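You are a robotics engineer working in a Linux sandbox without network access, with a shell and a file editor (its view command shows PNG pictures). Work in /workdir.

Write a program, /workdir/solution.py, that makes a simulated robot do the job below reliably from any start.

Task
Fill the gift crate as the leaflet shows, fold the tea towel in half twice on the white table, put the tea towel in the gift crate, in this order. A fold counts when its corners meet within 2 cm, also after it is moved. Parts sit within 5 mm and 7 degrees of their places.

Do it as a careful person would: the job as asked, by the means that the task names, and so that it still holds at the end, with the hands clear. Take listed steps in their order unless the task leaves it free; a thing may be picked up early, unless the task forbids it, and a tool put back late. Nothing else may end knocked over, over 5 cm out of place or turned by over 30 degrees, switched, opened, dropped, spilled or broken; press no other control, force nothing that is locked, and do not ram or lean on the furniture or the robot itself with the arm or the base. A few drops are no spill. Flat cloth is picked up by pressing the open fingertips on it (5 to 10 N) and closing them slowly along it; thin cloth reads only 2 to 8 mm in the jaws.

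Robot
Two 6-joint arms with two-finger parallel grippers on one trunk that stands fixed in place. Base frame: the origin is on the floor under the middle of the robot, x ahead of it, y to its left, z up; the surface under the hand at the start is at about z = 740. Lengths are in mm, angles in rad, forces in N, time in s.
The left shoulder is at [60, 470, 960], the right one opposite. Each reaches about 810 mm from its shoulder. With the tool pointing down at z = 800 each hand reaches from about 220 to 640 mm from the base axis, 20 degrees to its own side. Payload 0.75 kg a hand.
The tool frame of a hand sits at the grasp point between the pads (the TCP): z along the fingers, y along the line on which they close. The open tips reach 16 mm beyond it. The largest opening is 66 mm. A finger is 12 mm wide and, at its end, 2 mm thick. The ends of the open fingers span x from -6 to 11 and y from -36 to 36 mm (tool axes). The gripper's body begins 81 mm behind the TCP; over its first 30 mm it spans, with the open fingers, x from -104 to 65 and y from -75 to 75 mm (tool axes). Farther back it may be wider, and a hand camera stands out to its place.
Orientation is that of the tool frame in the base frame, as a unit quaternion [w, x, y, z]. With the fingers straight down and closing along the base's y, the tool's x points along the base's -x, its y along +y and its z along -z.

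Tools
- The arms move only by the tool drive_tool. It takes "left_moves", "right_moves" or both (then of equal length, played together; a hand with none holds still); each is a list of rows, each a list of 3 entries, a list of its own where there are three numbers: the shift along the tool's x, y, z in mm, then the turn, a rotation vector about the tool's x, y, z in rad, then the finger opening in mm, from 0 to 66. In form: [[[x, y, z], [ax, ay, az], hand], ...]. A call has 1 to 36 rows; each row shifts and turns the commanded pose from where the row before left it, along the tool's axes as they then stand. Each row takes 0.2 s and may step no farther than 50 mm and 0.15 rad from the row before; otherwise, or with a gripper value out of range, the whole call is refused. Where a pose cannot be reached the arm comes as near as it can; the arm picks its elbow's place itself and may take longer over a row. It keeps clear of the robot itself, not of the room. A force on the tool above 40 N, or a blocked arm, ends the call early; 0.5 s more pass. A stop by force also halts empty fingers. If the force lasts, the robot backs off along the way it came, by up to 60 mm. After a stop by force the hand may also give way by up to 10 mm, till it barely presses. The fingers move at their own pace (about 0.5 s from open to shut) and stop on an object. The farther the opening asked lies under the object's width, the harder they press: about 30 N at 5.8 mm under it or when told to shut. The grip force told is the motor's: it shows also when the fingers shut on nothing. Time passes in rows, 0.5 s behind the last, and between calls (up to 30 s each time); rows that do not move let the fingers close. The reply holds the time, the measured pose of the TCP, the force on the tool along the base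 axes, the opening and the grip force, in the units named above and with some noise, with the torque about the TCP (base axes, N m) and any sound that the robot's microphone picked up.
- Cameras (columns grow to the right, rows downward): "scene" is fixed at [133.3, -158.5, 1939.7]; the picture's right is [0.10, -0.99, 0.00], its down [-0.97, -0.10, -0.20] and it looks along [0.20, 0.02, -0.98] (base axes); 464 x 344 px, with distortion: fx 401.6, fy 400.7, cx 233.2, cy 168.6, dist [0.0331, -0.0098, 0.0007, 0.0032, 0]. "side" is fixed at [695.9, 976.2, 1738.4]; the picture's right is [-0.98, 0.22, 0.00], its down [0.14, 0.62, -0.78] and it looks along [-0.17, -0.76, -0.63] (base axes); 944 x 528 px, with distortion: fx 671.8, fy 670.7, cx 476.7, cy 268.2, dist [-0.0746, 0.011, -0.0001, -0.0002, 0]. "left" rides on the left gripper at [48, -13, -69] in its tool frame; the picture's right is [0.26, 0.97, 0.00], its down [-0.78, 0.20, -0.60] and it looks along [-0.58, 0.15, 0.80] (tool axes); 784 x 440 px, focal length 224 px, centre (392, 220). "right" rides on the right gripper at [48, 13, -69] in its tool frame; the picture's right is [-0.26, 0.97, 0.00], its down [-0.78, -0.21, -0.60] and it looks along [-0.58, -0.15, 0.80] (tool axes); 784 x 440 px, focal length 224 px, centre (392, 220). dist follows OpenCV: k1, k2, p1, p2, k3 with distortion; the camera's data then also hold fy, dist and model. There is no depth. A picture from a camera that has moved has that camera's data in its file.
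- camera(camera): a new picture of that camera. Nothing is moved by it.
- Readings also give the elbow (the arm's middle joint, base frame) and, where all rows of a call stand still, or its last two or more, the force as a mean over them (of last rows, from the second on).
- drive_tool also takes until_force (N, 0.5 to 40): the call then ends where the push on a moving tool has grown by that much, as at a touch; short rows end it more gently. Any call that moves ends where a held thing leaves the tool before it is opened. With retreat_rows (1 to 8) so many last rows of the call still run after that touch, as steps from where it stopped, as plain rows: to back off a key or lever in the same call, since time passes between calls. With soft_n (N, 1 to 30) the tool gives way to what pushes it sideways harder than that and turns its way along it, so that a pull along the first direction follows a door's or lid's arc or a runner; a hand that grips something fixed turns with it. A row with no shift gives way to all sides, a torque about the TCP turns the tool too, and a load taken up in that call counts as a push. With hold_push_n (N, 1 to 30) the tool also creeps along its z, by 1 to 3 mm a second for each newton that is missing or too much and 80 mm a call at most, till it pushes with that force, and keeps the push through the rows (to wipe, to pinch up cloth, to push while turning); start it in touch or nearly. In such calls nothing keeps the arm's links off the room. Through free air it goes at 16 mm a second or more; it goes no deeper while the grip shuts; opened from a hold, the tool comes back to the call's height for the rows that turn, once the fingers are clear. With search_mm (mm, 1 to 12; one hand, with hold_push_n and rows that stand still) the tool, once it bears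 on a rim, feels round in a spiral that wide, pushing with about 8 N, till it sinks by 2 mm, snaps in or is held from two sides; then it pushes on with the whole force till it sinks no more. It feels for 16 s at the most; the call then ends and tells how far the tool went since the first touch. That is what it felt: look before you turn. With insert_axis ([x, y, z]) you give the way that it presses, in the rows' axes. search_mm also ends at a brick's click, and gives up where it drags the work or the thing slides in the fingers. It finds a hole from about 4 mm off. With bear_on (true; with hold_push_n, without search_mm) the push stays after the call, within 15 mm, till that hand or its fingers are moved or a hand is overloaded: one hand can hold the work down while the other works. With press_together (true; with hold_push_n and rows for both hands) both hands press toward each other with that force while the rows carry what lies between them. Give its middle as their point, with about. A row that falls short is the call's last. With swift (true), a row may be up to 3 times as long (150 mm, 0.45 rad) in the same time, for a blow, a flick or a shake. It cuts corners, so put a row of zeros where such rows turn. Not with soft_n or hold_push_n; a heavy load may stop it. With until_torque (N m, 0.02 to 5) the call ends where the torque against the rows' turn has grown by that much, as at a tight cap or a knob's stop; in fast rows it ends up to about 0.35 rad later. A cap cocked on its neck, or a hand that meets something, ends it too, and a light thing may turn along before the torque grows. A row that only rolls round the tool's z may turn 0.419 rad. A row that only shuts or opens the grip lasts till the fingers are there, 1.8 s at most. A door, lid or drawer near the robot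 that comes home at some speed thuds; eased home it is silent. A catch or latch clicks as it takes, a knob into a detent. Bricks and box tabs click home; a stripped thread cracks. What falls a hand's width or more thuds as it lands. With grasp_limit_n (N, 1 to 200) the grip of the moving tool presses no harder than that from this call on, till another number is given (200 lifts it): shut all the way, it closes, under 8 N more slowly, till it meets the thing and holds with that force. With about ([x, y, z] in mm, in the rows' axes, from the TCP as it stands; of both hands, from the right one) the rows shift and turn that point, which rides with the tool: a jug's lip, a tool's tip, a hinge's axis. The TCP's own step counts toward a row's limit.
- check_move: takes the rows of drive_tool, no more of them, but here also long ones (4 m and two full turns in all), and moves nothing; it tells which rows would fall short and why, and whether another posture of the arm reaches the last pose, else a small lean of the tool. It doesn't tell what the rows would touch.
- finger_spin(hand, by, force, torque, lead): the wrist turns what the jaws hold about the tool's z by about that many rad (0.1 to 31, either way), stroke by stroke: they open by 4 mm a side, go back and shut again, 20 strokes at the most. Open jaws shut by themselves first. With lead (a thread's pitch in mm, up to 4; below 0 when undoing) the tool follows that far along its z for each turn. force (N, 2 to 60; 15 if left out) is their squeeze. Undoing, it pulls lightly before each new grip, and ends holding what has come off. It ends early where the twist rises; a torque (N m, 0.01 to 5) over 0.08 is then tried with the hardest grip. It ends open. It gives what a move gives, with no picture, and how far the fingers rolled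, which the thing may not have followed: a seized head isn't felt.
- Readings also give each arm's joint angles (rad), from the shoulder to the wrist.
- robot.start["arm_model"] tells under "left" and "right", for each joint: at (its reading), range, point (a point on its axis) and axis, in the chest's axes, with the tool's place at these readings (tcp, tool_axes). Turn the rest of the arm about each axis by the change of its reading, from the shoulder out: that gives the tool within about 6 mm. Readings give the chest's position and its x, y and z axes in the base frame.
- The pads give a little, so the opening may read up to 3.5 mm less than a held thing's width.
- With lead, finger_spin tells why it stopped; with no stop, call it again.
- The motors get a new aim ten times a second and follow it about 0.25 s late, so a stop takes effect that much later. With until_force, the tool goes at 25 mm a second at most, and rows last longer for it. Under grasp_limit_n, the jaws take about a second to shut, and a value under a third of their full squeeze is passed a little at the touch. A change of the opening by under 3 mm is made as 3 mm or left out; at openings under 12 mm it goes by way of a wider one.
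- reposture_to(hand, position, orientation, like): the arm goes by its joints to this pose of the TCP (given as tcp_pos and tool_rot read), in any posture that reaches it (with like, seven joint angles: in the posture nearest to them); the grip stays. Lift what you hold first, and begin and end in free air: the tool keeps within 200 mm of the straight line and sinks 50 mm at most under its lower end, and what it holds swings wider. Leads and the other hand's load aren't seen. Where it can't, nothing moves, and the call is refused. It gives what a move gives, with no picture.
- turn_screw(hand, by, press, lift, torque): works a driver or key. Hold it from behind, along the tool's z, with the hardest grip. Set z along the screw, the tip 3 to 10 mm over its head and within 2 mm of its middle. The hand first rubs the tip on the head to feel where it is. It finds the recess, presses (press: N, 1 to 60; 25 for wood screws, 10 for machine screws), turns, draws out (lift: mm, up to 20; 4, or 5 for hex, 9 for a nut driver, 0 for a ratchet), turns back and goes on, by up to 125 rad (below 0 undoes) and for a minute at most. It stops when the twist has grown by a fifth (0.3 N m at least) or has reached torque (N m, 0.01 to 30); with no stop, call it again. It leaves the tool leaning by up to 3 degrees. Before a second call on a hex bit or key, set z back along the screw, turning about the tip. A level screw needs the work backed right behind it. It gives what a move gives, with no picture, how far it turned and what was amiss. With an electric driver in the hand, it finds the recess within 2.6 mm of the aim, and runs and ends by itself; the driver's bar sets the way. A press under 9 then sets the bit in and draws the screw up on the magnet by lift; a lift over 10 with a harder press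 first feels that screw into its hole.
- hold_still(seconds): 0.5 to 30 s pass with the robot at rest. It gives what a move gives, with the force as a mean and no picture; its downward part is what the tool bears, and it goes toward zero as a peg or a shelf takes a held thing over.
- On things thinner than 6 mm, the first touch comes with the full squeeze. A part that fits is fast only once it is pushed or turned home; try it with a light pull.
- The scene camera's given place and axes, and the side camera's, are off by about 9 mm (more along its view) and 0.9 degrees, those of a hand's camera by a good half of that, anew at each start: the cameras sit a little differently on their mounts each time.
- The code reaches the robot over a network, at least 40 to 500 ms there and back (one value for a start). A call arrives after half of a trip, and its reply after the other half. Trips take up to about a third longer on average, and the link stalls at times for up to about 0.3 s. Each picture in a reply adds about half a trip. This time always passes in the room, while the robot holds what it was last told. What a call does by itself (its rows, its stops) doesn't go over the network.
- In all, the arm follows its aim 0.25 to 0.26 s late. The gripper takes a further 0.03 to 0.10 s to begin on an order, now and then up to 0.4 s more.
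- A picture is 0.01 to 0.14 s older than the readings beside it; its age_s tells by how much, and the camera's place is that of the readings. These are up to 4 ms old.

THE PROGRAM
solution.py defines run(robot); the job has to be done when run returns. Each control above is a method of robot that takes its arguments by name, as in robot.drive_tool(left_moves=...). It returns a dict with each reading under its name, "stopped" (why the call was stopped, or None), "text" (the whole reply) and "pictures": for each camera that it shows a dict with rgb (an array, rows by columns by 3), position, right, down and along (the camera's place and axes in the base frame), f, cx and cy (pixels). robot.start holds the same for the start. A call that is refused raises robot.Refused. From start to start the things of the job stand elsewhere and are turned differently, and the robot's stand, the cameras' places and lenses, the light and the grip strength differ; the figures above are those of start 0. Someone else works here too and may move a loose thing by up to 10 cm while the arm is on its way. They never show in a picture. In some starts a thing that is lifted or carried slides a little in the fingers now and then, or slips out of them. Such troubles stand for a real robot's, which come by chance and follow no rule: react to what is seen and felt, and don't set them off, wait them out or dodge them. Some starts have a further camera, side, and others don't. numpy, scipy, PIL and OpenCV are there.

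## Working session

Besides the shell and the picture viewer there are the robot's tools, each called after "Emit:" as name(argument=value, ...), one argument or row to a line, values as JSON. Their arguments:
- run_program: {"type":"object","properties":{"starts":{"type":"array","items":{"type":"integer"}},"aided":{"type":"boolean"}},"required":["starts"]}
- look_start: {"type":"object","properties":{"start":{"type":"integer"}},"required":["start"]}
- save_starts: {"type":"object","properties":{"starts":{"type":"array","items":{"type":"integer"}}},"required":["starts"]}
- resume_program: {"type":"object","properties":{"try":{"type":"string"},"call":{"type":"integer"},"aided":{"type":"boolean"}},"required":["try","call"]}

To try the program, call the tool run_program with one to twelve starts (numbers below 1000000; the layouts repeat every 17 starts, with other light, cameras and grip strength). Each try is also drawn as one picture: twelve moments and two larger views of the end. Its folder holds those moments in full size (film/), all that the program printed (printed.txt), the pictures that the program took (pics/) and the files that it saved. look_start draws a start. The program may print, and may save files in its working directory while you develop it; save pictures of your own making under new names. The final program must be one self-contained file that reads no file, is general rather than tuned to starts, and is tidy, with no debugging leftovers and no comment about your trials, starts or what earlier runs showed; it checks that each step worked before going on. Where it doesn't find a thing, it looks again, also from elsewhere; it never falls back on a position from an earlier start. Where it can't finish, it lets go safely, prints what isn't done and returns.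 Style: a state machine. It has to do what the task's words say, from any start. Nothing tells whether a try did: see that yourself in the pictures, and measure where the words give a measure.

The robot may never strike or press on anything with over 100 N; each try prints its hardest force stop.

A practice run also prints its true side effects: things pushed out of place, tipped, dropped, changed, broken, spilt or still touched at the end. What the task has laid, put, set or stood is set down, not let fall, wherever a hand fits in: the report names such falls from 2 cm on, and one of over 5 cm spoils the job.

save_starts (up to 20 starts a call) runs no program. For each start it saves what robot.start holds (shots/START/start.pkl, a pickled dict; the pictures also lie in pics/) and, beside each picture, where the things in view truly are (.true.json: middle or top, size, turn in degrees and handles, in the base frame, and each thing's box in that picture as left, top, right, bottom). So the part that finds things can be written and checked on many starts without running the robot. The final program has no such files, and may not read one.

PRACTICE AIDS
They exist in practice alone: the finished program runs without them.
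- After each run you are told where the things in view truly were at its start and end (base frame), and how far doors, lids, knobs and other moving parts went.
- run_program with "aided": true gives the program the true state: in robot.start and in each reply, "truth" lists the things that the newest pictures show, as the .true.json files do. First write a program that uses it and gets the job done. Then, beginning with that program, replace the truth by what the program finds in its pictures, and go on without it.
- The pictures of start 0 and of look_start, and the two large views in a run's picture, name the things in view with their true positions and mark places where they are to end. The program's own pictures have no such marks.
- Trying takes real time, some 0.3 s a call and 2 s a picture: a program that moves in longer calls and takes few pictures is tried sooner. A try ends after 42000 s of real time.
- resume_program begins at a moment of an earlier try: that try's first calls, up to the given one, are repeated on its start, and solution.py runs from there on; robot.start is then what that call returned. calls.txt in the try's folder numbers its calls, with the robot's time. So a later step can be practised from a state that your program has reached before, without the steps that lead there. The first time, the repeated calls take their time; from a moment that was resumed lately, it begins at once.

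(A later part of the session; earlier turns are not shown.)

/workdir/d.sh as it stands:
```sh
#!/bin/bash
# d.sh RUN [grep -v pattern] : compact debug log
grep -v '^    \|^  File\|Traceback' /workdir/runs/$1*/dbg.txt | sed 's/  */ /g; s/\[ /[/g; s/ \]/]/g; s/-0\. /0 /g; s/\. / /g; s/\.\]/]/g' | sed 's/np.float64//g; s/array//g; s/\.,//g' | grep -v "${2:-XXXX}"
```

```bash
cd /workdir; for s in 121 122 124; do echo "#### $s"; ./d.sh 049_start$s ' off \|route\|drew\|aim\|pressed\|stretch' | sed -n '/MAKE_ROOM/,$p' | cut -c1-170; done
```

```text
#### 121
[340 487s] == MAKE_ROOM
[342 490s] follow [2.2 -0.2 -2.2 1.1 -1 0.2]
[342 490s] site [299 20 740] 219.91 -199.0
[342 490s] == LIFT_TOWEL
[352 512s] lifted [2.8] [575 42 741] [488 91 741] [300 11 768] [419 25 760]
[353 516s] == TAKE_DIAGONAL
[362 531s] lowest [352 -36 991] 1.07 true [23 -16 -13]
[365 536s] caught 1.8 [361 -63 984] [355 75 999] [340 68 1310] [396 83 1317]
[370 544s] == TAKE_EDGE
[375 556s] laid 195.3 97.29 -32.0
[379 563s] corner left True [322 -0] 14 4 true [5 2 1]
[385 580s] lifted [2.0] [501 -113 875] [338 6 758] [434 204 751] [554 243 741]
[389 589s] == SPREAD
[394 602s] laid 281.0 172.0 -8.0
[394 602s] corner None True [304 141] -44 9 true [-4 6 1]
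[394 602s] corner None True [328 -140] 46 9 true [4 -3 1]
[396 608s] == TAKE_END
[398 609s] corner left True [298 142] -41 1 true [2 5 1]
[400 612s] corner right True [325 -143] 47 7 true [7 0 1]
[408 625s] lifted [2.1, 2.0] [512 -126 768] [466 144 743] [340 151 755] [366 -136 756]
[409 631s] == SPREAD
[414 644s] laid 281.0 172.0 -5.0
[414 644s] corner None True [321 180] -49 5 true [0 3 1]
[414 644s] corner None True [301 -107] 44 5 true [3 1 1]
[414 644s] == FIRST_FOLD
[417 650s] corner left True [321 180] -44 0 true [0 3 1]
[418 650s] corner right True [302 -109] 44 1 true [2 3 1]
[423 658s] opened [5 0.1 3.5 -0.2 -0.7 0.1] [3.1 0.4 5.1 0.8 -0.6 -0.5] [295 -103 741] [320 187 742] [324 182 744] [311 -94 742] [18, 6, 291, 276, 286, 281]
[428 665s] FOLDED [210.46189880371094, 301.0976257324219] [294 -103 741] [320 187 741] [324 182 743] [310 -93 743] [18, 6, 291, 275, 286, 280]
[431 672s] portrait
[431 672s] == TURN_TOWEL
[431 672s] shove 0.82 0.34 60
[436 690s] SHOVED [299 123 741] [589 139 741] [583 134 743] [311 108 743] [19, 8, 290, 273, 284, 279]
[438 692s] corner left True [295 120] -40 3 true [4 3 1]
[440 695s] corner right True [306 -83] 47 4 true [5 191 3]
[446 709s] STOP stopped in row 3 (left hand): the held thing left the tool; the commanded pose is now the measured one
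[449 711s] lifted [2.8, 4.1] [332 112 779] [582 143 741] [576 138 743] [344 103 803]
[449 711s] == SECOND_FOLD
[451 715s] corner None True [459 128] -127 5 true [-1 0 3]
[451 715s] corner None True [480 -76] 143 4 true [-22 204 3]
[454 721s] corner left True [462 131] -126 3 true [1 1 1]
[455 721s] corner right True [485 -76] 141 4 true [-74 172 55]
[459 726s] set [2 -0.8 0.9 0.2 -0.3 -0.1] [0.4 2.7 0.3 0.3 -0.2 0.3] [414 112 752] [463 134 741] [455 132 743] [430 103 775] [29, 8, 54, 49, 46, 56]
[462 729s] stroked [450 126 760] [463 133 741] [454 132 743] [479 113 745] [35, 9, 24, 31, 18, 25]
[465 735s] stroked [466 127 752] [466 133 741] [457 131 743] [482 113 743] [23, 9, 12, 30, 13, 25]
[468 739s] stroked [465 129 751] [464 135 741] [456 133 743] [481 115 743] [22, 8, 11, 30, 12, 26]
[470 744s] FOLDED [154.50393676757812, 211.93936157226562] [465 129 751] [464 135 741] [456 133 743] [481 115 743] [22, 8, 11, 30, 12, 26]
[479 760s] portrait
[479 760s] == TAKE_FOLDED
[481 762s] follow [2.6 -0.2 -1.9 1 -1.4 0.3]
[483 766s] brink [411 -84 740] -1.52
[489 779s] lifted [4.0] [460 133 751] [459 137 741] [450 135 743] [475 119 743]
[489 779s] == STOW
[491 781s] TOW [22, 8, 10, 29, 12, 24]
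[493 784s] TOW [23, 9, 9, 30, 11, 24]
[495 786s] TOW [22, 8, 9, 28, 11, 24]
[497 789s] TOW [21, 8, 8, 29, 11, 25]
[499 793s] IN [-100 36 19] [-112 30 8] [-103 28 10] [-92 50 7] [19, 9, 17, 24, 12, 28]
[503 800s] opened [1.7 4.7 1.1 0.2 -0.2 -0.1] [470 -232 759] [464 -220 748] [462 -229 750] [484 -241 747] [20, 9, 17, 25, 12, 29]
[505 802s] STOWED [-105 35 19] [-117 30 8] [-107 27 10] [-97 49 7] [20, 10, 17, 24, 12, 28]
[514 816s] portrait
[514 816s] == INSPECT
[516 818s] inspect 3030 [-115.55 -109.36 20] [114.91 52.05 20] [([-576.2, -130.1, -24 , 78 , 90]), ([-0.7, -2.3, -0.5, -29 , 0]), ([-2.2, 0.5, -0.5, 26 , 0]), ([0.3, 1.5,
[516 818s] == RETURN_CRATE
#### 122
[574 707s] == MAKE_ROOM
[576 710s] follow [-2.9 5.5 10.1 0 0.1 -0.3]
[576 710s] site [302 0 740] 347.58 -220.6
[576 710s] == LIFT_TOWEL
[585 729s] STOP stopped in row 2 (left hand): the held thing left the tool; the commanded pose is now the measured one
[587 735s] lifted [4.8] [532 178 741] [452 222 741] [301 102 784] [373 192 768]
[588 738s] == TAKE_DIAGONAL
[597 752s] lowest [368 88 928] 30.14 true [11 -6 -36]
[606 763s] lowest [382 56 929] 6.72 true [-3 -10 -23]
[610 767s] caught 2.0 [383 54 904] [356 31 993] [345 41 1358] [342 49 1124]
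[614 774s] == TAKE_EDGE
[619 785s] laid 195.3 97.29 -68.0
[623 791s] corner left True [348 24] 3 13 true [3 5 14]
[629 807s] lifted [2.2] [495 -129 867] [357 28 758] [502 130 751] [405 186 741]
[633 814s] == SPREAD
[638 826s] laid 278.0 175.36 -32.0
[638 826s] corner None True [339 144] -47 10 true [-9 1 1]
[638 826s] corner None True [345 -141] 46 10 true [-4 -2 1]
[640 831s] == TAKE_END
[642 833s] corner left True [330 144] -44 3 true [-1 1 1]
[644 835s] corner right True [342 -142] 47 10 true [1 -1 1]
[652 847s] lifted [2.2, 2.2] [512 -139 743] [477 130 742] [365 145 757] [375 -140 760]
[653 852s] == SPREAD
[658 863s] laid 278.0 175.36 -41.0
[658 863s] corner None True [360 159] -48 11 true [-1 3 11]
[658 863s] corner None True [337 -126] 35 9 true [3 -3 1]
[658 863s] == FIRST_FOLD
[661 869s] corner left True [354 160] -45 5 true [5 2 11]
[662 869s] corner right False [343 -132] 53 2 true [-4 3 1]
[667 876s] opened [3.5 -1.6 3.8 -0.3 -0.8 0.1] [5.5 1.3 4.9 0.6 -0.4 -0.6] [332 -129 741] [350 163 746] [360 155 743] [337 -118 745] [12, 13, 292, 273, 285, 281]
[672 881s] FOLDED [213.52731323242188, 299.28912353515625] [332 -129 741] [351 163 749] [360 154 744] [338 -118 744] [12, 13, 292, 272, 284, 281]
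[675 888s] portrait
[675 888s] == TURN_TOWEL
[675 888s] shove 0.81 0.4 60
[680 904s] SHOVED [293 96 741] [585 114 747] [573 113 747] [305 92 743] [12, 12, 292, 268, 280, 280]
[682 906s] corner left True [293 96] -41 3 true [0 0 1]
[684 908s] corner right True [305 -108] 47 4 true [0 200 3]
[690 920s] STOP stopped in row 3 (left hand): the held thing left the tool; the commanded pose is now the measured one
[693 922s] lifted [3.1, 4.5] [334 90 775] [584 113 746] [572 113 746] [337 86 797]
[693 922s] == SECOND_FOLD
[695 926s] corner None True [472 107] -128 6 true [1 -1 6]
[695 926s] corner None True [489 -99] 140 4 true [-16 205 6]
[698 931s] corner left True [480 104] -135 4 true [-7 2 7]
[699 931s] corner right True [495 -98] 142 3 true [-22 204 7]
[703 934s] set [-0.5 -1.6 0.2 0 0.2 -0.5] [3.2 -0.5 0.9 0.3 0.1 -0.4] [433 90 755] [487 110 744] [476 109 744] [438 86 776] [21, 11, 58, 54, 48, 63]
[706 937s] stroked [458 92 775] [488 111 742] [481 109 743] [480 97 764] [25, 7, 48, 24, 42, 27]
[709 942s] stroked [483 93 769] [488 112 743] [480 109 743] [486 98 759] [11, 8, 32, 20, 30, 21]
[712 946s] stroked [488 102 757] [488 111 743] [477 106 743] [488 100 751] [6, 12, 16, 14, 18, 13]
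[714 949s] FOLDED [149.25164794921875, 212.4900360107422] [488 102 757] [488 111 743] [477 106 743] [488 100 751] [6, 12, 16, 14, 18, 13]
[723 962s] portrait
[723 962s] == TAKE_FOLDED
[725 963s] follow [-2.9 5.3 9.8 0.1 0.4 -0.4]
[727 967s] brink [351 -7 740] -13.09
[733 979s] lifted [5.3] [475 114 755] [476 121 743] [468 115 743] [478 111 751]
[733 979s] == STOW
[735 983s] TOW [7, 9, 15, 13, 15, 13]
[737 986s] TOW [9, 10, 20, 14, 20, 14]
[739 989s] TOW [9, 9, 19, 14, 18, 15]
[741 991s] TOW [6, 9, 11, 11, 12, 11]
[743 994s] IN [86 -107 28] [85 -124 15] [92 -109 11] [84 -112 20] [9, 17, 21, 12, 18, 13]
[747 1000s] opened [2.5 3.5 1.4 0.2 -0.3 0.1] [397 -257 768] [398 -239 753] [390 -255 749] [398 -251 760] [10, 18, 23, 14, 20, 13]
[749 1002s] STOWED [87 -105 28] [86 -123 13] [94 -107 10] [86 -112 20] [10, 18, 23, 13, 19, 13]
[758 1013s] portrait
[758 1013s] == INSPECT
[760 1014s] inspect 3291 [-110.49 -114.3 20] [106.79 54.67 20] [([0.4, 0 , 0 , 0 , 0]), ([0.2, 1.4, -0.5, -85 , 0]), ([-0.4, -1.5, -0.5, 72 , 0]), ([3.3, 2.5, -0.5, -19 ,
[760 1014s] == RETURN_CRATE
#### 124
[370 451s] == MAKE_ROOM
[372 456s] follow [-3.7 4.3 5.3 1 -1.6 -1.1]
[372 456s] site [257 0 740] 279.86 -54.92
[374 457s] follow [-0.9 0.8 1.6 -0.2 -1.7 0.2]
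[374 457s] slide [0 -180.08 0] -176.72 [390.0, -194.0, 760.0]
[376 460s] crate right 32 0.84 [-0.9 -0.2 -1.8 -0.2 -0.1 0]
[382 474s] follow [0.3 0.2 0.9 -0.7 -1.3 0.6]
[382 474s] slide [2.78 1.32 0] -176.71 [389.0, -374.0, 760.0]
[382 474s] == LIFT_TOWEL
[391 492s] STOP stopped in row 2 (left hand): the held thing left the tool; the commanded pose is now the measured one
[393 494s] lifted [2.5] [514 238 741] [420 175 741] [293 35 777] [336 155 771]
[394 496s] == TAKE_DIAGONAL
[403 508s] lowest [380 70 918] 1.51 true [-8 2 -19]
[407 513s] caught 1.8 [379 89 902] [325 126 990] [379 73 1350] [360 29 1136]
[410 518s] == TAKE_EDGE
[415 527s] laid 195.3 97.29 -59.0
[419 533s] corner left True [300 -13] 19 15 true [-1 14 13]
[425 548s] lifted [2.2] [444 -129 815] [301 -11 771] [480 153 745] [302 200 741]
[428 554s] == SPREAD
[433 566s] laid 300.0 149.44 -11.0
[433 566s] corner None True [270 144] -46 9 true [-14 1 5]
[433 566s] corner None True [279 -142] 47 9 true [-7 -5 1]
[435 570s] == TAKE_END
[437 571s] corner left True [258 143] -41 3 true [-3 2 5]
[439 573s] corner right True [272 -147] 45 8 true [0 0 1]
[445 582s] STOP stopped in row 2 (left hand): the held thing left the tool; the commanded pose is now the measured one
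[448 584s] lifted [2.4, 2.3] [437 -118 742] [448 127 742] [286 140 764] [307 -139 767]
[449 588s] == SPREAD
[454 600s] laid 300.0 149.44 -14.0
[454 600s] corner None True [282 133] -42 20 true [2 12 12]
[454 600s] corner None True [267 -138] 42 4 true [-3 -3 1]
[456 604s] == TAKE_END
[458 606s] corner left True [287 150] -49 13 true [-3 -5 12]
[460 607s] corner right True [267 -143] 44 1 true [-3 2 1]
[468 618s] lifted [2.4, 2.3] [298 -141 757] [314 142 771] [444 136 743] [439 -135 742]
[469 622s] == SPREAD
[474 634s] laid 300.0 149.44 -29.0
[474 634s] corner None True [291 148] -45 8 true [-12 3 3]
[474 634s] corner None True [288 -139] 41 8 true [-8 -1 1]
[474 634s] == FIRST_FOLD
[477 639s] corner left True [282 148] -40 0 true [-3 3 3]
[478 639s] corner right False [280 -140] 30 6 true [0 0 1]
[483 644s] opened [4.1 -2.7 3.6 -1 -0.3 0.1] [5.5 -0.6 4.2 0.5 -0.6 -0] [289 -132 743] [285 139 752] [274 152 742] [283 -144 742] [13, 19, 271, 296, 284, 283]
[488 649s] FOLDED [205.24905395507812, 301.7517395019531] [289 -132 744] [285 140 754] [274 152 743] [283 -144 742] [13, 19, 272, 296, 284, 284]
[491 655s] portrait
[491 655s] == TURN_TOWEL
[491 655s] shove 0.65 0.17 60
[496 670s] SHOVED [279 86 743] [549 108 754] [560 121 743] [266 92 742] [14, 20, 271, 295, 283, 283]
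[498 672s] corner left True [271 92] -44 7 true [-5 0 2]
[500 674s] corner right True [295 -110] 55 12 true [-16 196 3]
[506 686s] STOP stopped in row 3 (left hand): the held thing left the tool; the commanded pose is now the measured one
[509 687s] lifted [2.9, 3.4] [312 87 798] [544 108 754] [555 120 743] [305 86 787]
[509 687s] == SECOND_FOLD
[511 690s] corner None True [442 104] -128 5 true [-4 8 3]
[511 690s] corner None True [468 -80] 154 4 true [-41 180 14]
[514 695s] corner left True [442 112] -123 3 true [-6 0 3]
[515 695s] corner right True [473 -95] 141 6 true [-47 195 14]
[519 698s] set [-0.2 -1.3 0 -0.1 0.1 0.2] [0.5 0.9 0 0.1 -0.2 -0.2] [402 100 773] [428 99 754] [438 113 743] [396 98 761] [13, 20, 32, 48, 48, 32]
[522 700s] stroked [427 105 751] [430 98 753] [441 112 744] [413 108 770] [23, 19, 7, 38, 17, 26]
[525 705s] stroked [430 107 747] [433 104 746] [443 111 744] [430 112 762] [15, 12, 4, 22, 13, 18]
[528 708s] stroked [429 108 747] [433 105 746] [442 112 744] [432 114 757] [12, 11, 5, 16, 13, 14]
[530 711s] FOLDED [144.58474731445312, 210.44473266601562] [429 108 747] [433 105 746] [442 112 744] [432 114 757] [12, 11, 5, 16, 13, 14]
[539 723s] portrait
[539 723s] == TAKE_FOLDED
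[541 724s] follow [0.5 0.7 1 -0.4 -1.7 0.8]
[543 727s] brink [321 -12 740] -11.77
[548 738s] STOP stopped in row 4 (right hand): the held thing left the tool; the commanded pose is now the measured one
[550 740s] lifted [3.5] [438 98 747] [442 94 746] [451 101 743] [444 99 755]
[550 740s] == STOW
[552 742s] TOW [9, 12, 5, 13, 13, 9]
[554 744s] TOW [8, 11, 6, 12, 13, 9]
[556 746s] TOW [8, 10, 5, 12, 12, 9]
[558 748s] TOW [9, 11, 5, 13, 12, 10]
[560 751s] IN [73 -104 14] [68 -106 13] [79 -117 9] [75 -106 23] [9, 16, 5, 18, 15, 12]
[564 757s] opened [2.5 4.4 2 0.3 -0.8 0.3] [312 -275 752] [318 -273 752] [308 -262 749] [311 -271 764] [12, 15, 6, 17, 13, 14]
[566 758s] STOWED [73 -107 12] [68 -109 12] [76 -120 10] [74 -110 24] [12, 14, 5, 17, 13, 13]
[575 768s] portrait
[575 768s] == INSPECT
[577 769s] inspect 2978 [-126.04 -114.48 20] [99.22 62.45 20] [([0.8, 0.1, 0 , 0 , 0]), ([-0.4, 1 , -0.5, -33 , 0]), ([-0.9, 0.2, -0.5, -53 , 0]), ([-1.2, 0.4, -0.5, 37 ,
[577 769s] == RETURN_CRATE
[579 770s] follow [0.6 -0.2 0.7 -0.5 -1.1 0.7]
[579 770s] slide [2.78 181.4 0] -176.71 [389.0, -374.0, 760.0]
[581 773s] crate right 31 0.86 [-0.4 1.4 -1.1 -0.2 -0.2 0.5]
[588 788s] follow [-3.2 5.6 7.6 1.2 -1.6 -0.6]
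[588 788s] slide [-3.95 -2.94 0] -176.2 [394.0, -190.0, 760.0]
```

```bash
cd /workdir; for s in 125 129 131 134; do echo "#### $s"; ./d.sh 049_start$s ' off \|route\|drew\|aim\|pressed\|stretch\|portrait\|follow\|TOW \|STOP' | sed -n '/== FIRST_FOLD/,$p' | cut -c1-150; done
```

```text
#### 125
[689 841s] == FIRST_FOLD
[692 846s] corner left False [356 192] -48 1 true [-1 2 1]
[693 846s] corner right True [329 -87] 21 5 true [9 -12 5]
[698 852s] opened [3.6 -2.3 2.7 -0.4 -0.6 0] [7.1 -0.9 5.8 0.8 -0.8 -0.5] [335 -90 743] [375 160 749] [356 193 741] [340 -98 741] [9, 38, 253, 291, 28
[703 857s] FOLDED [216.9978485107422, 298.2163391113281] [331 -88 742] [375 160 752] [354 192 741] [336 -99 741] [12, 39, 252, 291, 280, 262]
[706 863s] == TURN_TOWEL
[706 863s] shove 0.77 0.86 60
[711 878s] SHOVED [299 99 742] [549 116 761] [555 144 762] [290 90 741] [12, 28, 251, 271, 260, 261]
[713 880s] corner left True [294 99] -45 8 true [5 0 2]
[715 882s] corner right True [332 -95] 62 11 true [-42 185 1]
[723 894s] lifted [2.9, 4.3] [338 106 803] [544 119 759] [560 144 764] [328 91 772]
[723 894s] == SECOND_FOLD
[725 897s] corner None True [464 116] -127 7 true [-2 8 1]
[725 897s] corner None True [486 -58] 149 9 true [-46 155 15]
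[728 902s] corner left True [461 122] -118 1 true [1 2 1]
[733 904s] set [-0.5 -0.2 -0.3 0.2 0.1 -0] [-0.2 0 0.8 0.1 -0.2 0.2] [429 122 773] [444 100 751] [469 124 741] [413 101 747] [37, 36, 34, 60, 51, 31]
[736 907s] stroked [445 123 776] [446 99 753] [469 123 741] [431 116 773] [15, 35, 33, 50, 42, 30]
[739 912s] stroked [465 127 744] [446 103 745] [471 123 741] [450 123 759] [21, 32, 30, 27, 7, 24]
[742 915s] stroked [466 128 742] [447 103 745] [472 123 741] [450 126 755] [20, 32, 31, 26, 7, 25]
[744 918s] FOLDED [158.67477416992188, 210.0107421875] [466 128 742] [447 103 745] [472 123 741] [450 126 755] [20, 32, 31, 26, 7, 25]
[753 930s] == TAKE_FOLDED
[757 935s] brink [414 -90 740] 7.91
[764 952s] lifted [4.1] [465 125 744] [447 100 745] [472 120 741] [446 124 753]
[764 952s] == STOW
[774 964s] IN [-98 55 13] [-76 32 10] [-93 59 7] [-103 26 31] [34, 32, 31, 42, 9, 34]
[778 970s] opened [0.6 1.9 1.7 0.1 -0.5 0.3] [607 -275 751] [600 -305 751] [614 -277 747] [580 -286 770] [34, 31, 30, 42, 8, 33]
[780 971s] STOWED [-97 55 11] [-76 32 11] [-91 60 7] [-104 27 29] [33, 31, 30, 41, 8, 33]
[789 982s] == INSPECT
[791 983s] inspect 3133 [-103.65 -94.12 20] [115.6 64.46 20] [([-1044 , 174.2, -764 , -85 , 90]), ([-1.1, -4.3, -0.5, 79 , 0]), ([-3.2, -3.5, -0.5, 31
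[791 983s] == RETURN_CRATE
#### 129
[407 631s] == FIRST_FOLD
[410 637s] corner left True [281 154] -48 1 true [0 2 1]
[411 637s] corner right True [264 -135] 42 0 true [4 0 4]
[416 644s] opened [2.9 1.1 4 -0.7 -0.7 -0.1] [4.2 1.1 4.8 0.6 -0.2 -0.5] [270 -136 744] [281 157 741] [282 153 742] [283 -138 745] [13, 4, 293, 291, 2
[421 651s] FOLDED [211.9410858154297, 301.23858642578125] [269 -136 744] [280 157 741] [281 153 743] [282 -139 744] [13, 4, 293, 292, 289, 296]
[424 658s] == TURN_TOWEL
[424 658s] shove 0.9 0.16 60
[429 674s] SHOVED [271 92 743] [565 112 741] [561 111 743] [270 78 744] [14, 4, 294, 292, 290, 296]
[431 676s] corner left True [268 90] -42 3 true [3 2 3]
[433 679s] corner right True [291 -112] 53 7 true [-21 190 4]
[441 694s] lifted [3.8, 4.3] [305 96 777] [560 115 741] [556 113 743] [310 81 778]
[441 694s] == SECOND_FOLD
[443 697s] corner None True [446 103] -128 4 true [-2 6 3]
[443 697s] corner None True [472 -96] 142 4 true [-28 205 3]
[446 703s] corner left True [445 110] -123 2 true [-1 0 3]
[447 703s] corner right True [477 -94] 142 3 true [-80 176 29]
[451 707s] set [0.9 0.7 -0.6 0 -0.3 0.3] [0.1 2.2 2.3 0.9 0 -0.2] [407 107 748] [447 116 741] [442 115 743] [409 92 752] [15, 5, 41, 41, 36, 46]
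[454 710s] stroked [436 108 756] [448 115 742] [443 114 744] [446 94 761] [17, 5, 19, 26, 15, 28]
[457 716s] stroked [441 111 752] [450 116 742] [445 115 743] [449 96 760] [18, 5, 14, 25, 10, 26]
[460 720s] stroked [442 113 750] [451 117 742] [446 116 743] [450 97 760] [20, 5, 12, 25, 8, 26]
[462 724s] FOLDED [148.16297912597656, 210.97982788085938] [442 113 750] [451 117 742] [446 116 743] [450 97 760] [20, 5, 12, 25, 8, 26]
[471 739s] == TAKE_FOLDED
[475 744s] brink [403 -109 740] 1.55
[481 757s] lifted [10.3] [446 111 750] [454 114 742] [449 114 743] [454 95 760]
[481 757s] == STOW
[491 770s] IN [100 -109 18] [115 -110 9] [112 -109 11] [93 -115 25] [11, 3, 16, 23, 13, 27]
[495 777s] opened [1.4 3.1 1.1 0.4 -0.1 0.2] [531 -280 758] [533 -267 749] [532 -270 751] [536 -288 765] [11, 3, 15, 23, 12, 26]
[497 779s] STOWED [103 -109 18] [117 -110 9] [114 -109 11] [95 -115 25] [12, 3, 15, 23, 12, 27]
[506 792s] == INSPECT
[508 794s] inspect 3174 [-112.26 -118.76 20] [114.06 37.16 20] [([1 , 0.4, 0 , 0 , 0]), ([-0.2, 0.5, -0.5, -51 , 0]), ([1.5, 1.4, -0.5, 35 , 0]), ([1.
[508 794s] == RETURN_CRATE
#### 131
[473 602s] == FIRST_FOLD
[476 608s] corner left True [285 166] -50 3 true [3 -2 3]
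[477 608s] corner right False [261 -129] 46 2 true [2 1 1]
[482 614s] opened [1.4 -1 3.9 -0.7 -0.1 0] [1.4 1.6 4.3 0.4 -0.4 0.6] [264 -128 741] [289 167 742] [288 161 743] [274 -124 743] [10, 6, 296, 285, 290,
[487 618s] FOLDED [213.3529510498047, 301.5427551269531] [264 -128 741] [289 166 744] [289 160 744] [273 -124 743] [10, 6, 295, 284, 289, 290]
[490 624s] == TURN_TOWEL
[490 624s] shove 0.65 0.23 60
[495 639s] SHOVED [274 88 741] [570 108 742] [562 110 743] [279 80 743] [9, 8, 296, 284, 288, 292]
[497 641s] corner left True [272 90] -40 3 true [2 -2 1]
[499 643s] corner right True [292 -117] 51 4 true [-13 197 3]
[507 660s] lifted [4.5, 4.3] [313 81 781] [565 107 742] [558 109 743] [314 57 802]
[507 660s] == SECOND_FOLD
[509 663s] corner None True [449 108] -128 2 true [1 2 4]
[509 663s] corner None True [474 -88] 148 3 true [-24 198 4]
[512 668s] corner left True [451 112] -130 3 true [-1 -2 4]
[513 668s] corner right True [482 -82] 150 2 true [-89 149 55]
[517 671s] set [-1.9 1.7 -0.9 0.3 0.2 0.3] [-2.3 -0.1 0.1 0.1 0.3 0.3] [410 95 755] [459 110 744] [450 114 743] [413 74 780] [32, 9, 52, 65, 45, 68]
[520 673s] stroked [427 108 771] [459 111 744] [450 114 743] [450 91 774] [28, 9, 41, 38, 36, 37]
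[523 678s] stroked [425 113 758] [462 111 744] [453 115 743] [439 88 763] [29, 9, 39, 36, 31, 37]
[527 682s] stroked [428 120 758] [464 112 743] [455 115 743] [439 101 761] [22, 9, 39, 27, 31, 32]
[529 686s] FOLDED [155.70492553710938, 221.04159545898438] [428 120 758] [464 112 743] [455 115 743] [439 101 761] [22, 9, 39, 27, 31, 32]
[538 698s] == TAKE_FOLDED
[542 702s] brink [408 -99 740] -1.51
[549 714s] lifted [5.0] [434 123 758] [468 114 743] [459 117 743] [442 105 763]
[549 714s] == STOW
[559 725s] IN [108 -74 25] [103 -105 8] [104 -99 9] [91 -85 31] [21, 6, 36, 29, 30, 32]
[563 730s] opened [0.3 3.3 0.9 -0.1 -0.1 0.1] [502 -271 765] [533 -280 748] [527 -279 749] [511 -290 772] [22, 6, 36, 30, 30, 34]
[565 732s] STOWED [112 -75 25] [106 -106 8] [106 -100 9] [94 -85 32] [21, 6, 35, 30, 29, 34]
[574 742s] == INSPECT
[576 743s] inspect 3187 [-99.66 -102.36 20] [116.22 54.9 20] [([2 , 0.4, 0 , 0 , 0]), ([3.6, 2.8, -0.5, -46 , 0]), ([4.5, 0.6, -0.5, -71 , 0]), ([3.7,
[576 743s] == RETURN_CRATE
[578 744s] slide [0.94 120.58 0] 85.34 [420.0, -379.0, 760.0]
[580 747s] crate right 42 0.85 [1.5 -0.9 0.2 0 0.2 -0.5]
[587 759s] slide [-0.39 -2.39 0] 84.86 [424.0, -255.0, 760.0]
#### 134
[377 538s] == FIRST_FOLD
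[380 543s] corner left False [281 145] -43 4 true [5 -3 1]
[381 543s] corner right True [276 -148] 47 4 true [4 2 1]
[386 549s] opened [3.4 -1.7 3.9 -0.8 -0.7 0.3] [3 1.6 4.4 0.4 -0.4 -0] [280 -147 741] [285 146 741] [289 136 743] [281 -148 742] [1, 10, 293, 284, 283
[391 555s] FOLDED [216.0, 300.0] [278 -146 741] [284 146 741] [288 137 744] [280 -147 743] [3, 10, 292, 284, 283, 293]
[394 562s] == TURN_TOWEL
[394 562s] shove 0.85 0.15 60
[399 577s] SHOVED [276 89 741] [568 110 741] [561 106 748] [277 85 743] [4, 10, 292, 284, 285, 292]
[401 579s] corner left True [271 90] -40 4 true [5 -1 1]
[403 581s] corner right True [289 -115] 48 3 true [-12 200 3]
[412 595s] lifted [2.4, 4.4] [301 69 779] [563 113 741] [555 111 747] [306 78 779]
[412 595s] == SECOND_FOLD
[414 599s] corner None True [456 101] -128 6 true [3 0 1]
[414 599s] corner None True [466 -103] 139 6 true [-15 203 8]
[417 604s] corner left True [455 105] -126 3 true [4 -4 1]
[418 604s] corner right True [472 -100] 143 3 true [-83 177 31]
[422 607s] set [-1.7 -1.4 0.2 0 0.2 -0.1] [-0.6 -0.1 -0.3 0.3 -0.3 -0.3] [415 85 758] [459 101 741] [452 100 746] [421 91 753] [9, 8, 49, 33, 41, 41]
[425 610s] stroked [430 103 760] [458 104 741] [451 103 747] [440 97 762] [11, 9, 33, 19, 24, 28]
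[428 615s] stroked [442 105 753] [461 104 741] [454 103 746] [453 99 754] [12, 8, 22, 9, 14, 16]
[431 619s] stroked [444 106 749] [463 104 741] [456 103 745] [455 100 753] [13, 8, 20, 8, 13, 14]
[433 622s] FOLDED [147.1676788330078, 209.9152069091797] [444 106 749] [463 104 741] [456 103 745] [455 100 753] [13, 8, 20, 8, 13, 14]
[442 635s] == TAKE_FOLDED
[446 640s] brink [326 -9 740] -12.06
[453 659s] lifted [3.2] [458 96 752] [476 99 741] [469 98 747] [468 91 756]
[453 659s] == STOW
[463 673s] IN [-76 9 14] [-86 25 7] [-86 22 13] [-77 20 17] [11, 6, 20, 9, 16, 14]
[467 679s] opened [2.3 6 2.4 0.3 -0.7 0.6] [387 -390 758] [377 -373 747] [378 -375 753] [388 -378 760] [12, 6, 22, 12, 18, 17]
[469 681s] STOWED [-78 10 16] [-84 28 7] [-84 26 13] [-74 22 19] [12, 6, 21, 12, 17, 17]
[478 693s] == INSPECT
[480 694s] inspect 2872 [-87.82 -127.14 20] [118.93 34.5 20] [([0.6, -0.3, 0 , 0 , 0]), ([2.8, 2.4, -0.5, -17 , 0]), ([-0.2, 1.3, -0.5, -82 , 0]), ([-
[480 694s] == RETURN_CRATE
[482 696s] slide [0.52 212.86 0] 10.14 [465.0, -388.0, 760.0]
[484 698s] crate right 24 0.88 [1.5 -1.4 -1 0 -0.3 -0.3]
[491 713s] slide [-2.98 -0.18 0] 9.86 [469.0, -173.0, 760.0]
```

```bash
cd /workdir; for s in 103 127 109; do echo "#### $s"; ./d.sh 049_start$s ' off \|route\|drew\|aim\|pressed\|stretch\|portrait\|follow\|TOW ' | sed -n '/== FIRST_FOLD/,$p' | cut -c1-150 | head -42; done
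```

```text
#### 103
[378 495s] == FIRST_FOLD
[381 500s] corner left True [327 165] -46 4 true [11 -2 10]
[382 500s] corner right True [304 -124] 41 3 true [4 -2 1]
[387 506s] opened [6.2 0.7 4.4 -0.4 -0.7 0.1] [2.9 1.1 4.5 0.4 -0.4 0.2] [311 -128 741] [335 164 743] [351 159 745] [322 -133 743] [12, 16, 292, 293, 
[392 511s] FOLDED [214.25733947753906, 306.18865966796875] [308 -127 741] [336 165 745] [345 159 744] [320 -133 743] [13, 10, 293, 293, 288, 298]
[395 517s] == TURN_TOWEL
[395 517s] shove 0.88 0.33 60
[400 533s] SHOVED [298 86 741] [588 110 743] [583 104 744] [295 74 743] [12, 7, 290, 289, 285, 295]
[402 534s] corner left True [291 89] -41 6 true [7 -3 1]
[404 537s] corner right True [314 -117] 53 9 true [-19 191 3]
[410 548s] STOP stopped in row 3 (left hand): the held thing left the tool; the commanded pose is now the measured one
[413 555s] lifted [3.2, 4.6] [339 80 786] [587 106 743] [582 102 744] [341 53 795]
[413 555s] == SECOND_FOLD
[415 558s] corner None True [460 99] -122 4 true [-1 -4 4]
[415 558s] corner None True [487 -101] 144 5 true [-28 196 4]
[418 562s] corner left True [463 101] -125 3 true [1 -3 3]
[419 562s] corner right True [498 -88] 154 1 true [-85 140 48]
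[423 565s] set [-0.8 0.1 0.6 -0.3 0 -0] [0.9 1.5 1.6 0.2 0.1 -0] [427 84 755] [463 100 746] [453 103 746] [432 58 765] [28, 10, 40, 53, 33, 55]
[426 568s] stroked [454 95 759] [463 99 745] [454 102 746] [465 69 781] [35, 9, 17, 49, 14, 46]
[429 572s] stroked [454 93 767] [467 100 743] [458 102 743] [456 67 768] [26, 9, 28, 43, 25, 42]
[432 576s] stroked [432 91 787] [465 105 743] [456 107 743] [458 85 799] [29, 9, 56, 60, 52, 59]
[434 579s] TROUBLE SECOND_FOLD the towel is not to be seen
[437 579s] == RESCUE_TOWEL
[441 586s] == LIFT_TOWEL
[445 589s] TROUBLE LIFT_TOWEL the towel is not to be seen
[448 589s] GIVE UP in step LIFT_TOWEL the towel is not to be seen
[450 591s] slide [1.16 149.07 0] -91.94 [428.0, -376.0, 760.0]
[452 594s] crate right 22 0.73 [-4.2 0.8 -0.4 -0.2 0.7 1.8]
[459 608s] slide [2.28 -0.64 0] -90.04 [428.0, -225.0, 760.0]
#### 127
[431 621s] == FIRST_FOLD
[434 626s] corner left True [294 143] -46 3 true [1 3 1]
[435 626s] corner right False [278 -150] 42 3 true [2 6 1]
[440 632s] opened [3.5 -0.3 4 -0.5 -0.1 0.4] [3.2 0.8 4.1 0.7 -0.4 -0.3] [278 -145 741] [296 149 741] [295 141 743] [278 -138 744] [7, 8, 294, 279, 28
[445 638s] FOLDED [212.80862426757812, 302.8294982910156] [278 -145 741] [295 149 741] [294 141 743] [279 -138 743] [7, 8, 294, 279, 286, 287]
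[448 645s] == TURN_TOWEL
[448 645s] shove 0.71 0.08 60
[453 662s] SHOVED [270 80 741] [561 106 741] [553 106 743] [278 79 743] [8, 8, 292, 276, 284, 284]
[455 664s] corner left True [270 77] -40 4 true [0 3 1]
[457 666s] corner right True [287 -127] 50 4 true [-9 206 3]
[465 680s] lifted [8.8, 4.8] [296 76 777] [551 107 741] [545 108 743] [304 74 789]
[465 680s] == SECOND_FOLD
[467 683s] corner None True [457 85] -130 5 true [-2 4 1]
[467 683s] corner None True [474 -115] 144 5 true [-19 204 1]
[470 689s] corner left True [455 89] -127 5 true [0 0 1]
[471 689s] corner right True [480 -114] 146 3 true [-25 203 1]
[475 693s] set [0.2 3.1 -0.9 0.2 0 0.7] [-0.2 -1.3 0.3 0.5 0 -0.5] [410 87 745] [459 90 741] [455 91 743] [406 83 752] [9, 4, 49, 50, 45, 54]
[478 696s] stroked [430 89 788] [459 91 741] [455 91 743] [439 82 798] [15, 4, 55, 57, 51, 61]
[481 701s] stroked [433 92 767] [473 88 741] [470 88 743] [442 84 786] [22, 3, 47, 51, 44, 54]
[484 705s] stroked [435 110 798] [474 89 741] [471 89 742] [444 101 818] [23, 3, 72, 81, 69, 83]
[486 709s] TROUBLE SECOND_FOLD the towel is not to be seen
[489 709s] == RESCUE_TOWEL
[493 717s] == LIFT_TOWEL
[495 718s] TROUBLE LIFT_TOWEL the towel is not to be seen
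[498 718s] GIVE UP in step LIFT_TOWEL the towel is not to be seen
[500 721s] slide [8.43 79.78 0] -100.09 [432.0, -399.0, 760.0]
[502 724s] crate right 23 0.86 [1.2 0.6 0.5 0.1 0 -0]
[509 736s] slide [-1.22 3.1 0] -100.09 [438.0, -323.0, 760.0]
#### 109
[454 578s] == FIRST_FOLD
[457 583s] corner left True [311 86] -45 1 true [6 -1 3]
[458 583s] corner right True [308 -210] 46 1 true [4 1 1]
[463 589s] opened [4 -1.2 4.6 -0.9 -0.4 -0.2] [3 0.8 4.2 0.5 -1 -0] [310 -209 743] [318 87 741] [315 81 743] [325 -211 745] [15, 7, 296, 292, 290, 298
[468 594s] FOLDED [213.31732177734375, 304.73907470703125] [309 -208 744] [319 87 742] [316 81 744] [324 -211 746] [15, 7, 295, 292, 289, 298]
[471 600s] == TURN_TOWEL
[471 600s] shove 1.5 0.19 60
[476 615s] SHOVED [296 46 744] [590 62 741] [584 63 743] [294 31 746] [15, 6, 294, 291, 288, 297]
[478 617s] corner left True [289 46] -41 3 true [7 0 4]
[480 619s] corner right True [303 -161] 48 4 true [-9 192 6]
[488 631s] lifted [2.7, 4.6] [337 38 784] [582 64 742] [576 65 744] [335 23 782]
[488 631s] == SECOND_FOLD
[490 634s] corner None True [468 54] -127 3 true [0 4 4]
[490 634s] corner None True [486 -144] 144 5 true [-12 201 2]
[493 639s] corner left True [469 59] -130 4 true [-1 -1 4]
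[494 639s] corner right True [487 -147] 140 3 true [-69 175 30]
[498 642s] set [-1.3 -1.3 1 -0.4 0 0.1] [-0.1 1.7 2.5 0.4 0 -0.2] [435 47 751] [475 58 744] [470 59 746] [435 33 757] [15, 5, 42, 44, 37, 48]
[501 644s] stroked [457 48 744] [475 59 742] [470 60 744] [465 41 761] [20, 5, 21, 25, 17, 28]
[504 649s] stroked [475 52 749] [476 61 743] [471 61 745] [480 46 755] [9, 5, 10, 20, 10, 19]
[507 652s] stroked [493 33 755] [476 60 743] [471 60 747] [495 31 756] [3, 6, 34, 38, 35, 37]
[509 656s] FOLDED [77.31156158447266, 175.48497009277344] [370 -730 830] [367 -508 773] [372 -514 777] [325 -766 829] [57, 8, 229, 261, 222, 267]
[518 665s] TROUBLE SECOND_FOLD the fold is not even
[521 665s] == RESCUE_TOWEL
[525 672s] == LIFT_TOWEL
[535 685s] lifted [0.0] [360 -739 742] [333 -616 747] [366 -605 744] [320 -763 741]
[543 703s] lifted [1.9] [346 -732 741] [312 -613 774] [359 -626 744] [317 -756 741]
[544 705s] == TAKE_DIAGONAL
[553 720s] lowest [369 105 987] 2.81 true [0 -4 -21]
[557 725s] caught 1.6 [367 68 1179] [409 73 1283] [357 35 1014] [372 117 967]
[564 736s] == TAKE_DIAGONAL
[573 746s] lowest [373 -19 920] 1.11 true [17 2 -18]
[577 750s] caught 0.0 [391 30 987] [373 -29 902] [370 37 1112] [351 71 1326]
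[587 762s] lowest [357 -2 905] 2.16 true [12 -17 -19]
[591 766s] caught 0.0 [388 29 974] [355 -10 885] [356 46 1111] [359 77 1340]
[601 778s] lowest [364 -14 918] 3.38 true [13 -3 -18]
[605 782s] caught 0.0 [397 40 998] [368 -13 899] [365 49 1108] [340 54 1328]
[615 795s] lowest [344 -10 911] 3.62 true [8 -8 -20]
[619 798s] caught 0.0 [388 13 983] [346 -9 889] [363 41 1113] [356 77 1334]
[629 810s] lowest [329 2 921] 5.96 true [5 -16 -21]
[633 815s] caught 1.9 [383 46 994] [337 19 897] [360 58 1108] [345 71 1331]
[637 820s] == TAKE_EDGE
[642 831s] laid 195.3 97.29 -68.0
```

```bash
cd /workdir; cat tmp/pick.py; cat tmp/tipv.py; cat tmp/top.py; python3 tmp/pick.py 049_start121 3 0.66 447 448 453 454 458 459 461 462 464 465 467 468 472 474 476 478
```

```text
"pick.py RUNPREFIX ncols scale n n n ... -> tmp/a.png"
import cv2,numpy as np,glob,sys
run=glob.glob('runs/%s*'%sys.argv[1])[0];nc=int(sys.argv[2]);k=float(sys.argv[3]);a=[]
for n in sys.argv[4:]:
    if '_' in n: run=glob.glob('runs/%s*'%n)[0];continue
    lo,hi=(list(map(int,n.split('-')))*2)[:2] if '-' not in n else map(int,n.split('-'))
    for i in range(lo,hi+1):
        for fn in glob.glob(run+'/im/%03d_*.png'%i):
            x=cv2.imread(fn);s=min(784*k/x.shape[1],440*k/x.shape[0]);x=cv2.resize(x,None,fx=s,fy=s,interpolation=cv2.INTER_AREA)
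            t=np.zeros((int(440*k)+1,int(784*k)+1,3),np.uint8);t[:x.shape[0],:x.shape[1]]=x
            cv2.putText(t,run.split('start')[-1]+':'+fn.split('/')[-1][:-4],(3,14),0,.5,(0,255,255),1);a.append(t)
while len(a)%nc:a.append(a[0]*0)
cv2.imwrite('tmp/a.png',np.vstack([np.hstack(a[i:i+nc]) for i in range(0,len(a),nc)]))
"tipv.py run ncols lo-hi ... : crops round the fingertips"
import sys;sys.path.insert(0,'/workdir')
from lib0 import *
ims=[]
for a in sys.argv[3:]:
    lo,hi=map(int,a.split('-'))
    for f in sorted(glob.glob('runs/%s/im/*t.png'%sys.argv[1])):
        n=f.split('/')[-1]
        if lo<=int(n.split('_')[0])<=hi:
            im=rd(f)[40:280,245:545];im=np.clip(im*min(2,200/np.percentile(im,90)),0,255).astype(np.uint8).copy();cv2.putText(im,n[:-4],(3,15),0,.5,(255,255,0),1);ims.append(im)
save('tmp/a.png',grid(ims,int(sys.argv[2])))
"top.py k x0 x1 y0 y1 ncols run n n run n ... : rectified top views (x up, y left)"
exec(open('exp/v2.py').read())
k=float(sys.argv[1]);x0,x1,y0,y1,nc=map(int,sys.argv[2:7]);ims=[]
for a in sys.argv[7:]:
    if 'start' in a: run=a;continue
    v=calviews(run,only=[int(a)])[int(a)]
    im=rect(v,vec(0,0,743),-EY,EX,(-y1,-y0),(x0,x1),k,50)
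    for i,c in enumerate(v.truth['tea towel']['own_corners'] if 'tea towel' in v.truth else []):
        p=(int((y1-c[1]+2)*k),int((x1-c[0]-3)*k));cv2.circle(im,p,3,(0,0,255),1);cv2.putText(im,str(i),(p[0]+4,p[1]),0,.4,(0,0,255))
    cv2.putText(im,run[:3]+':'+a,(30,25),0,.5,(255,255,0));ims.append(im)
save('tmp/a.png',grid(ims,nc))
```

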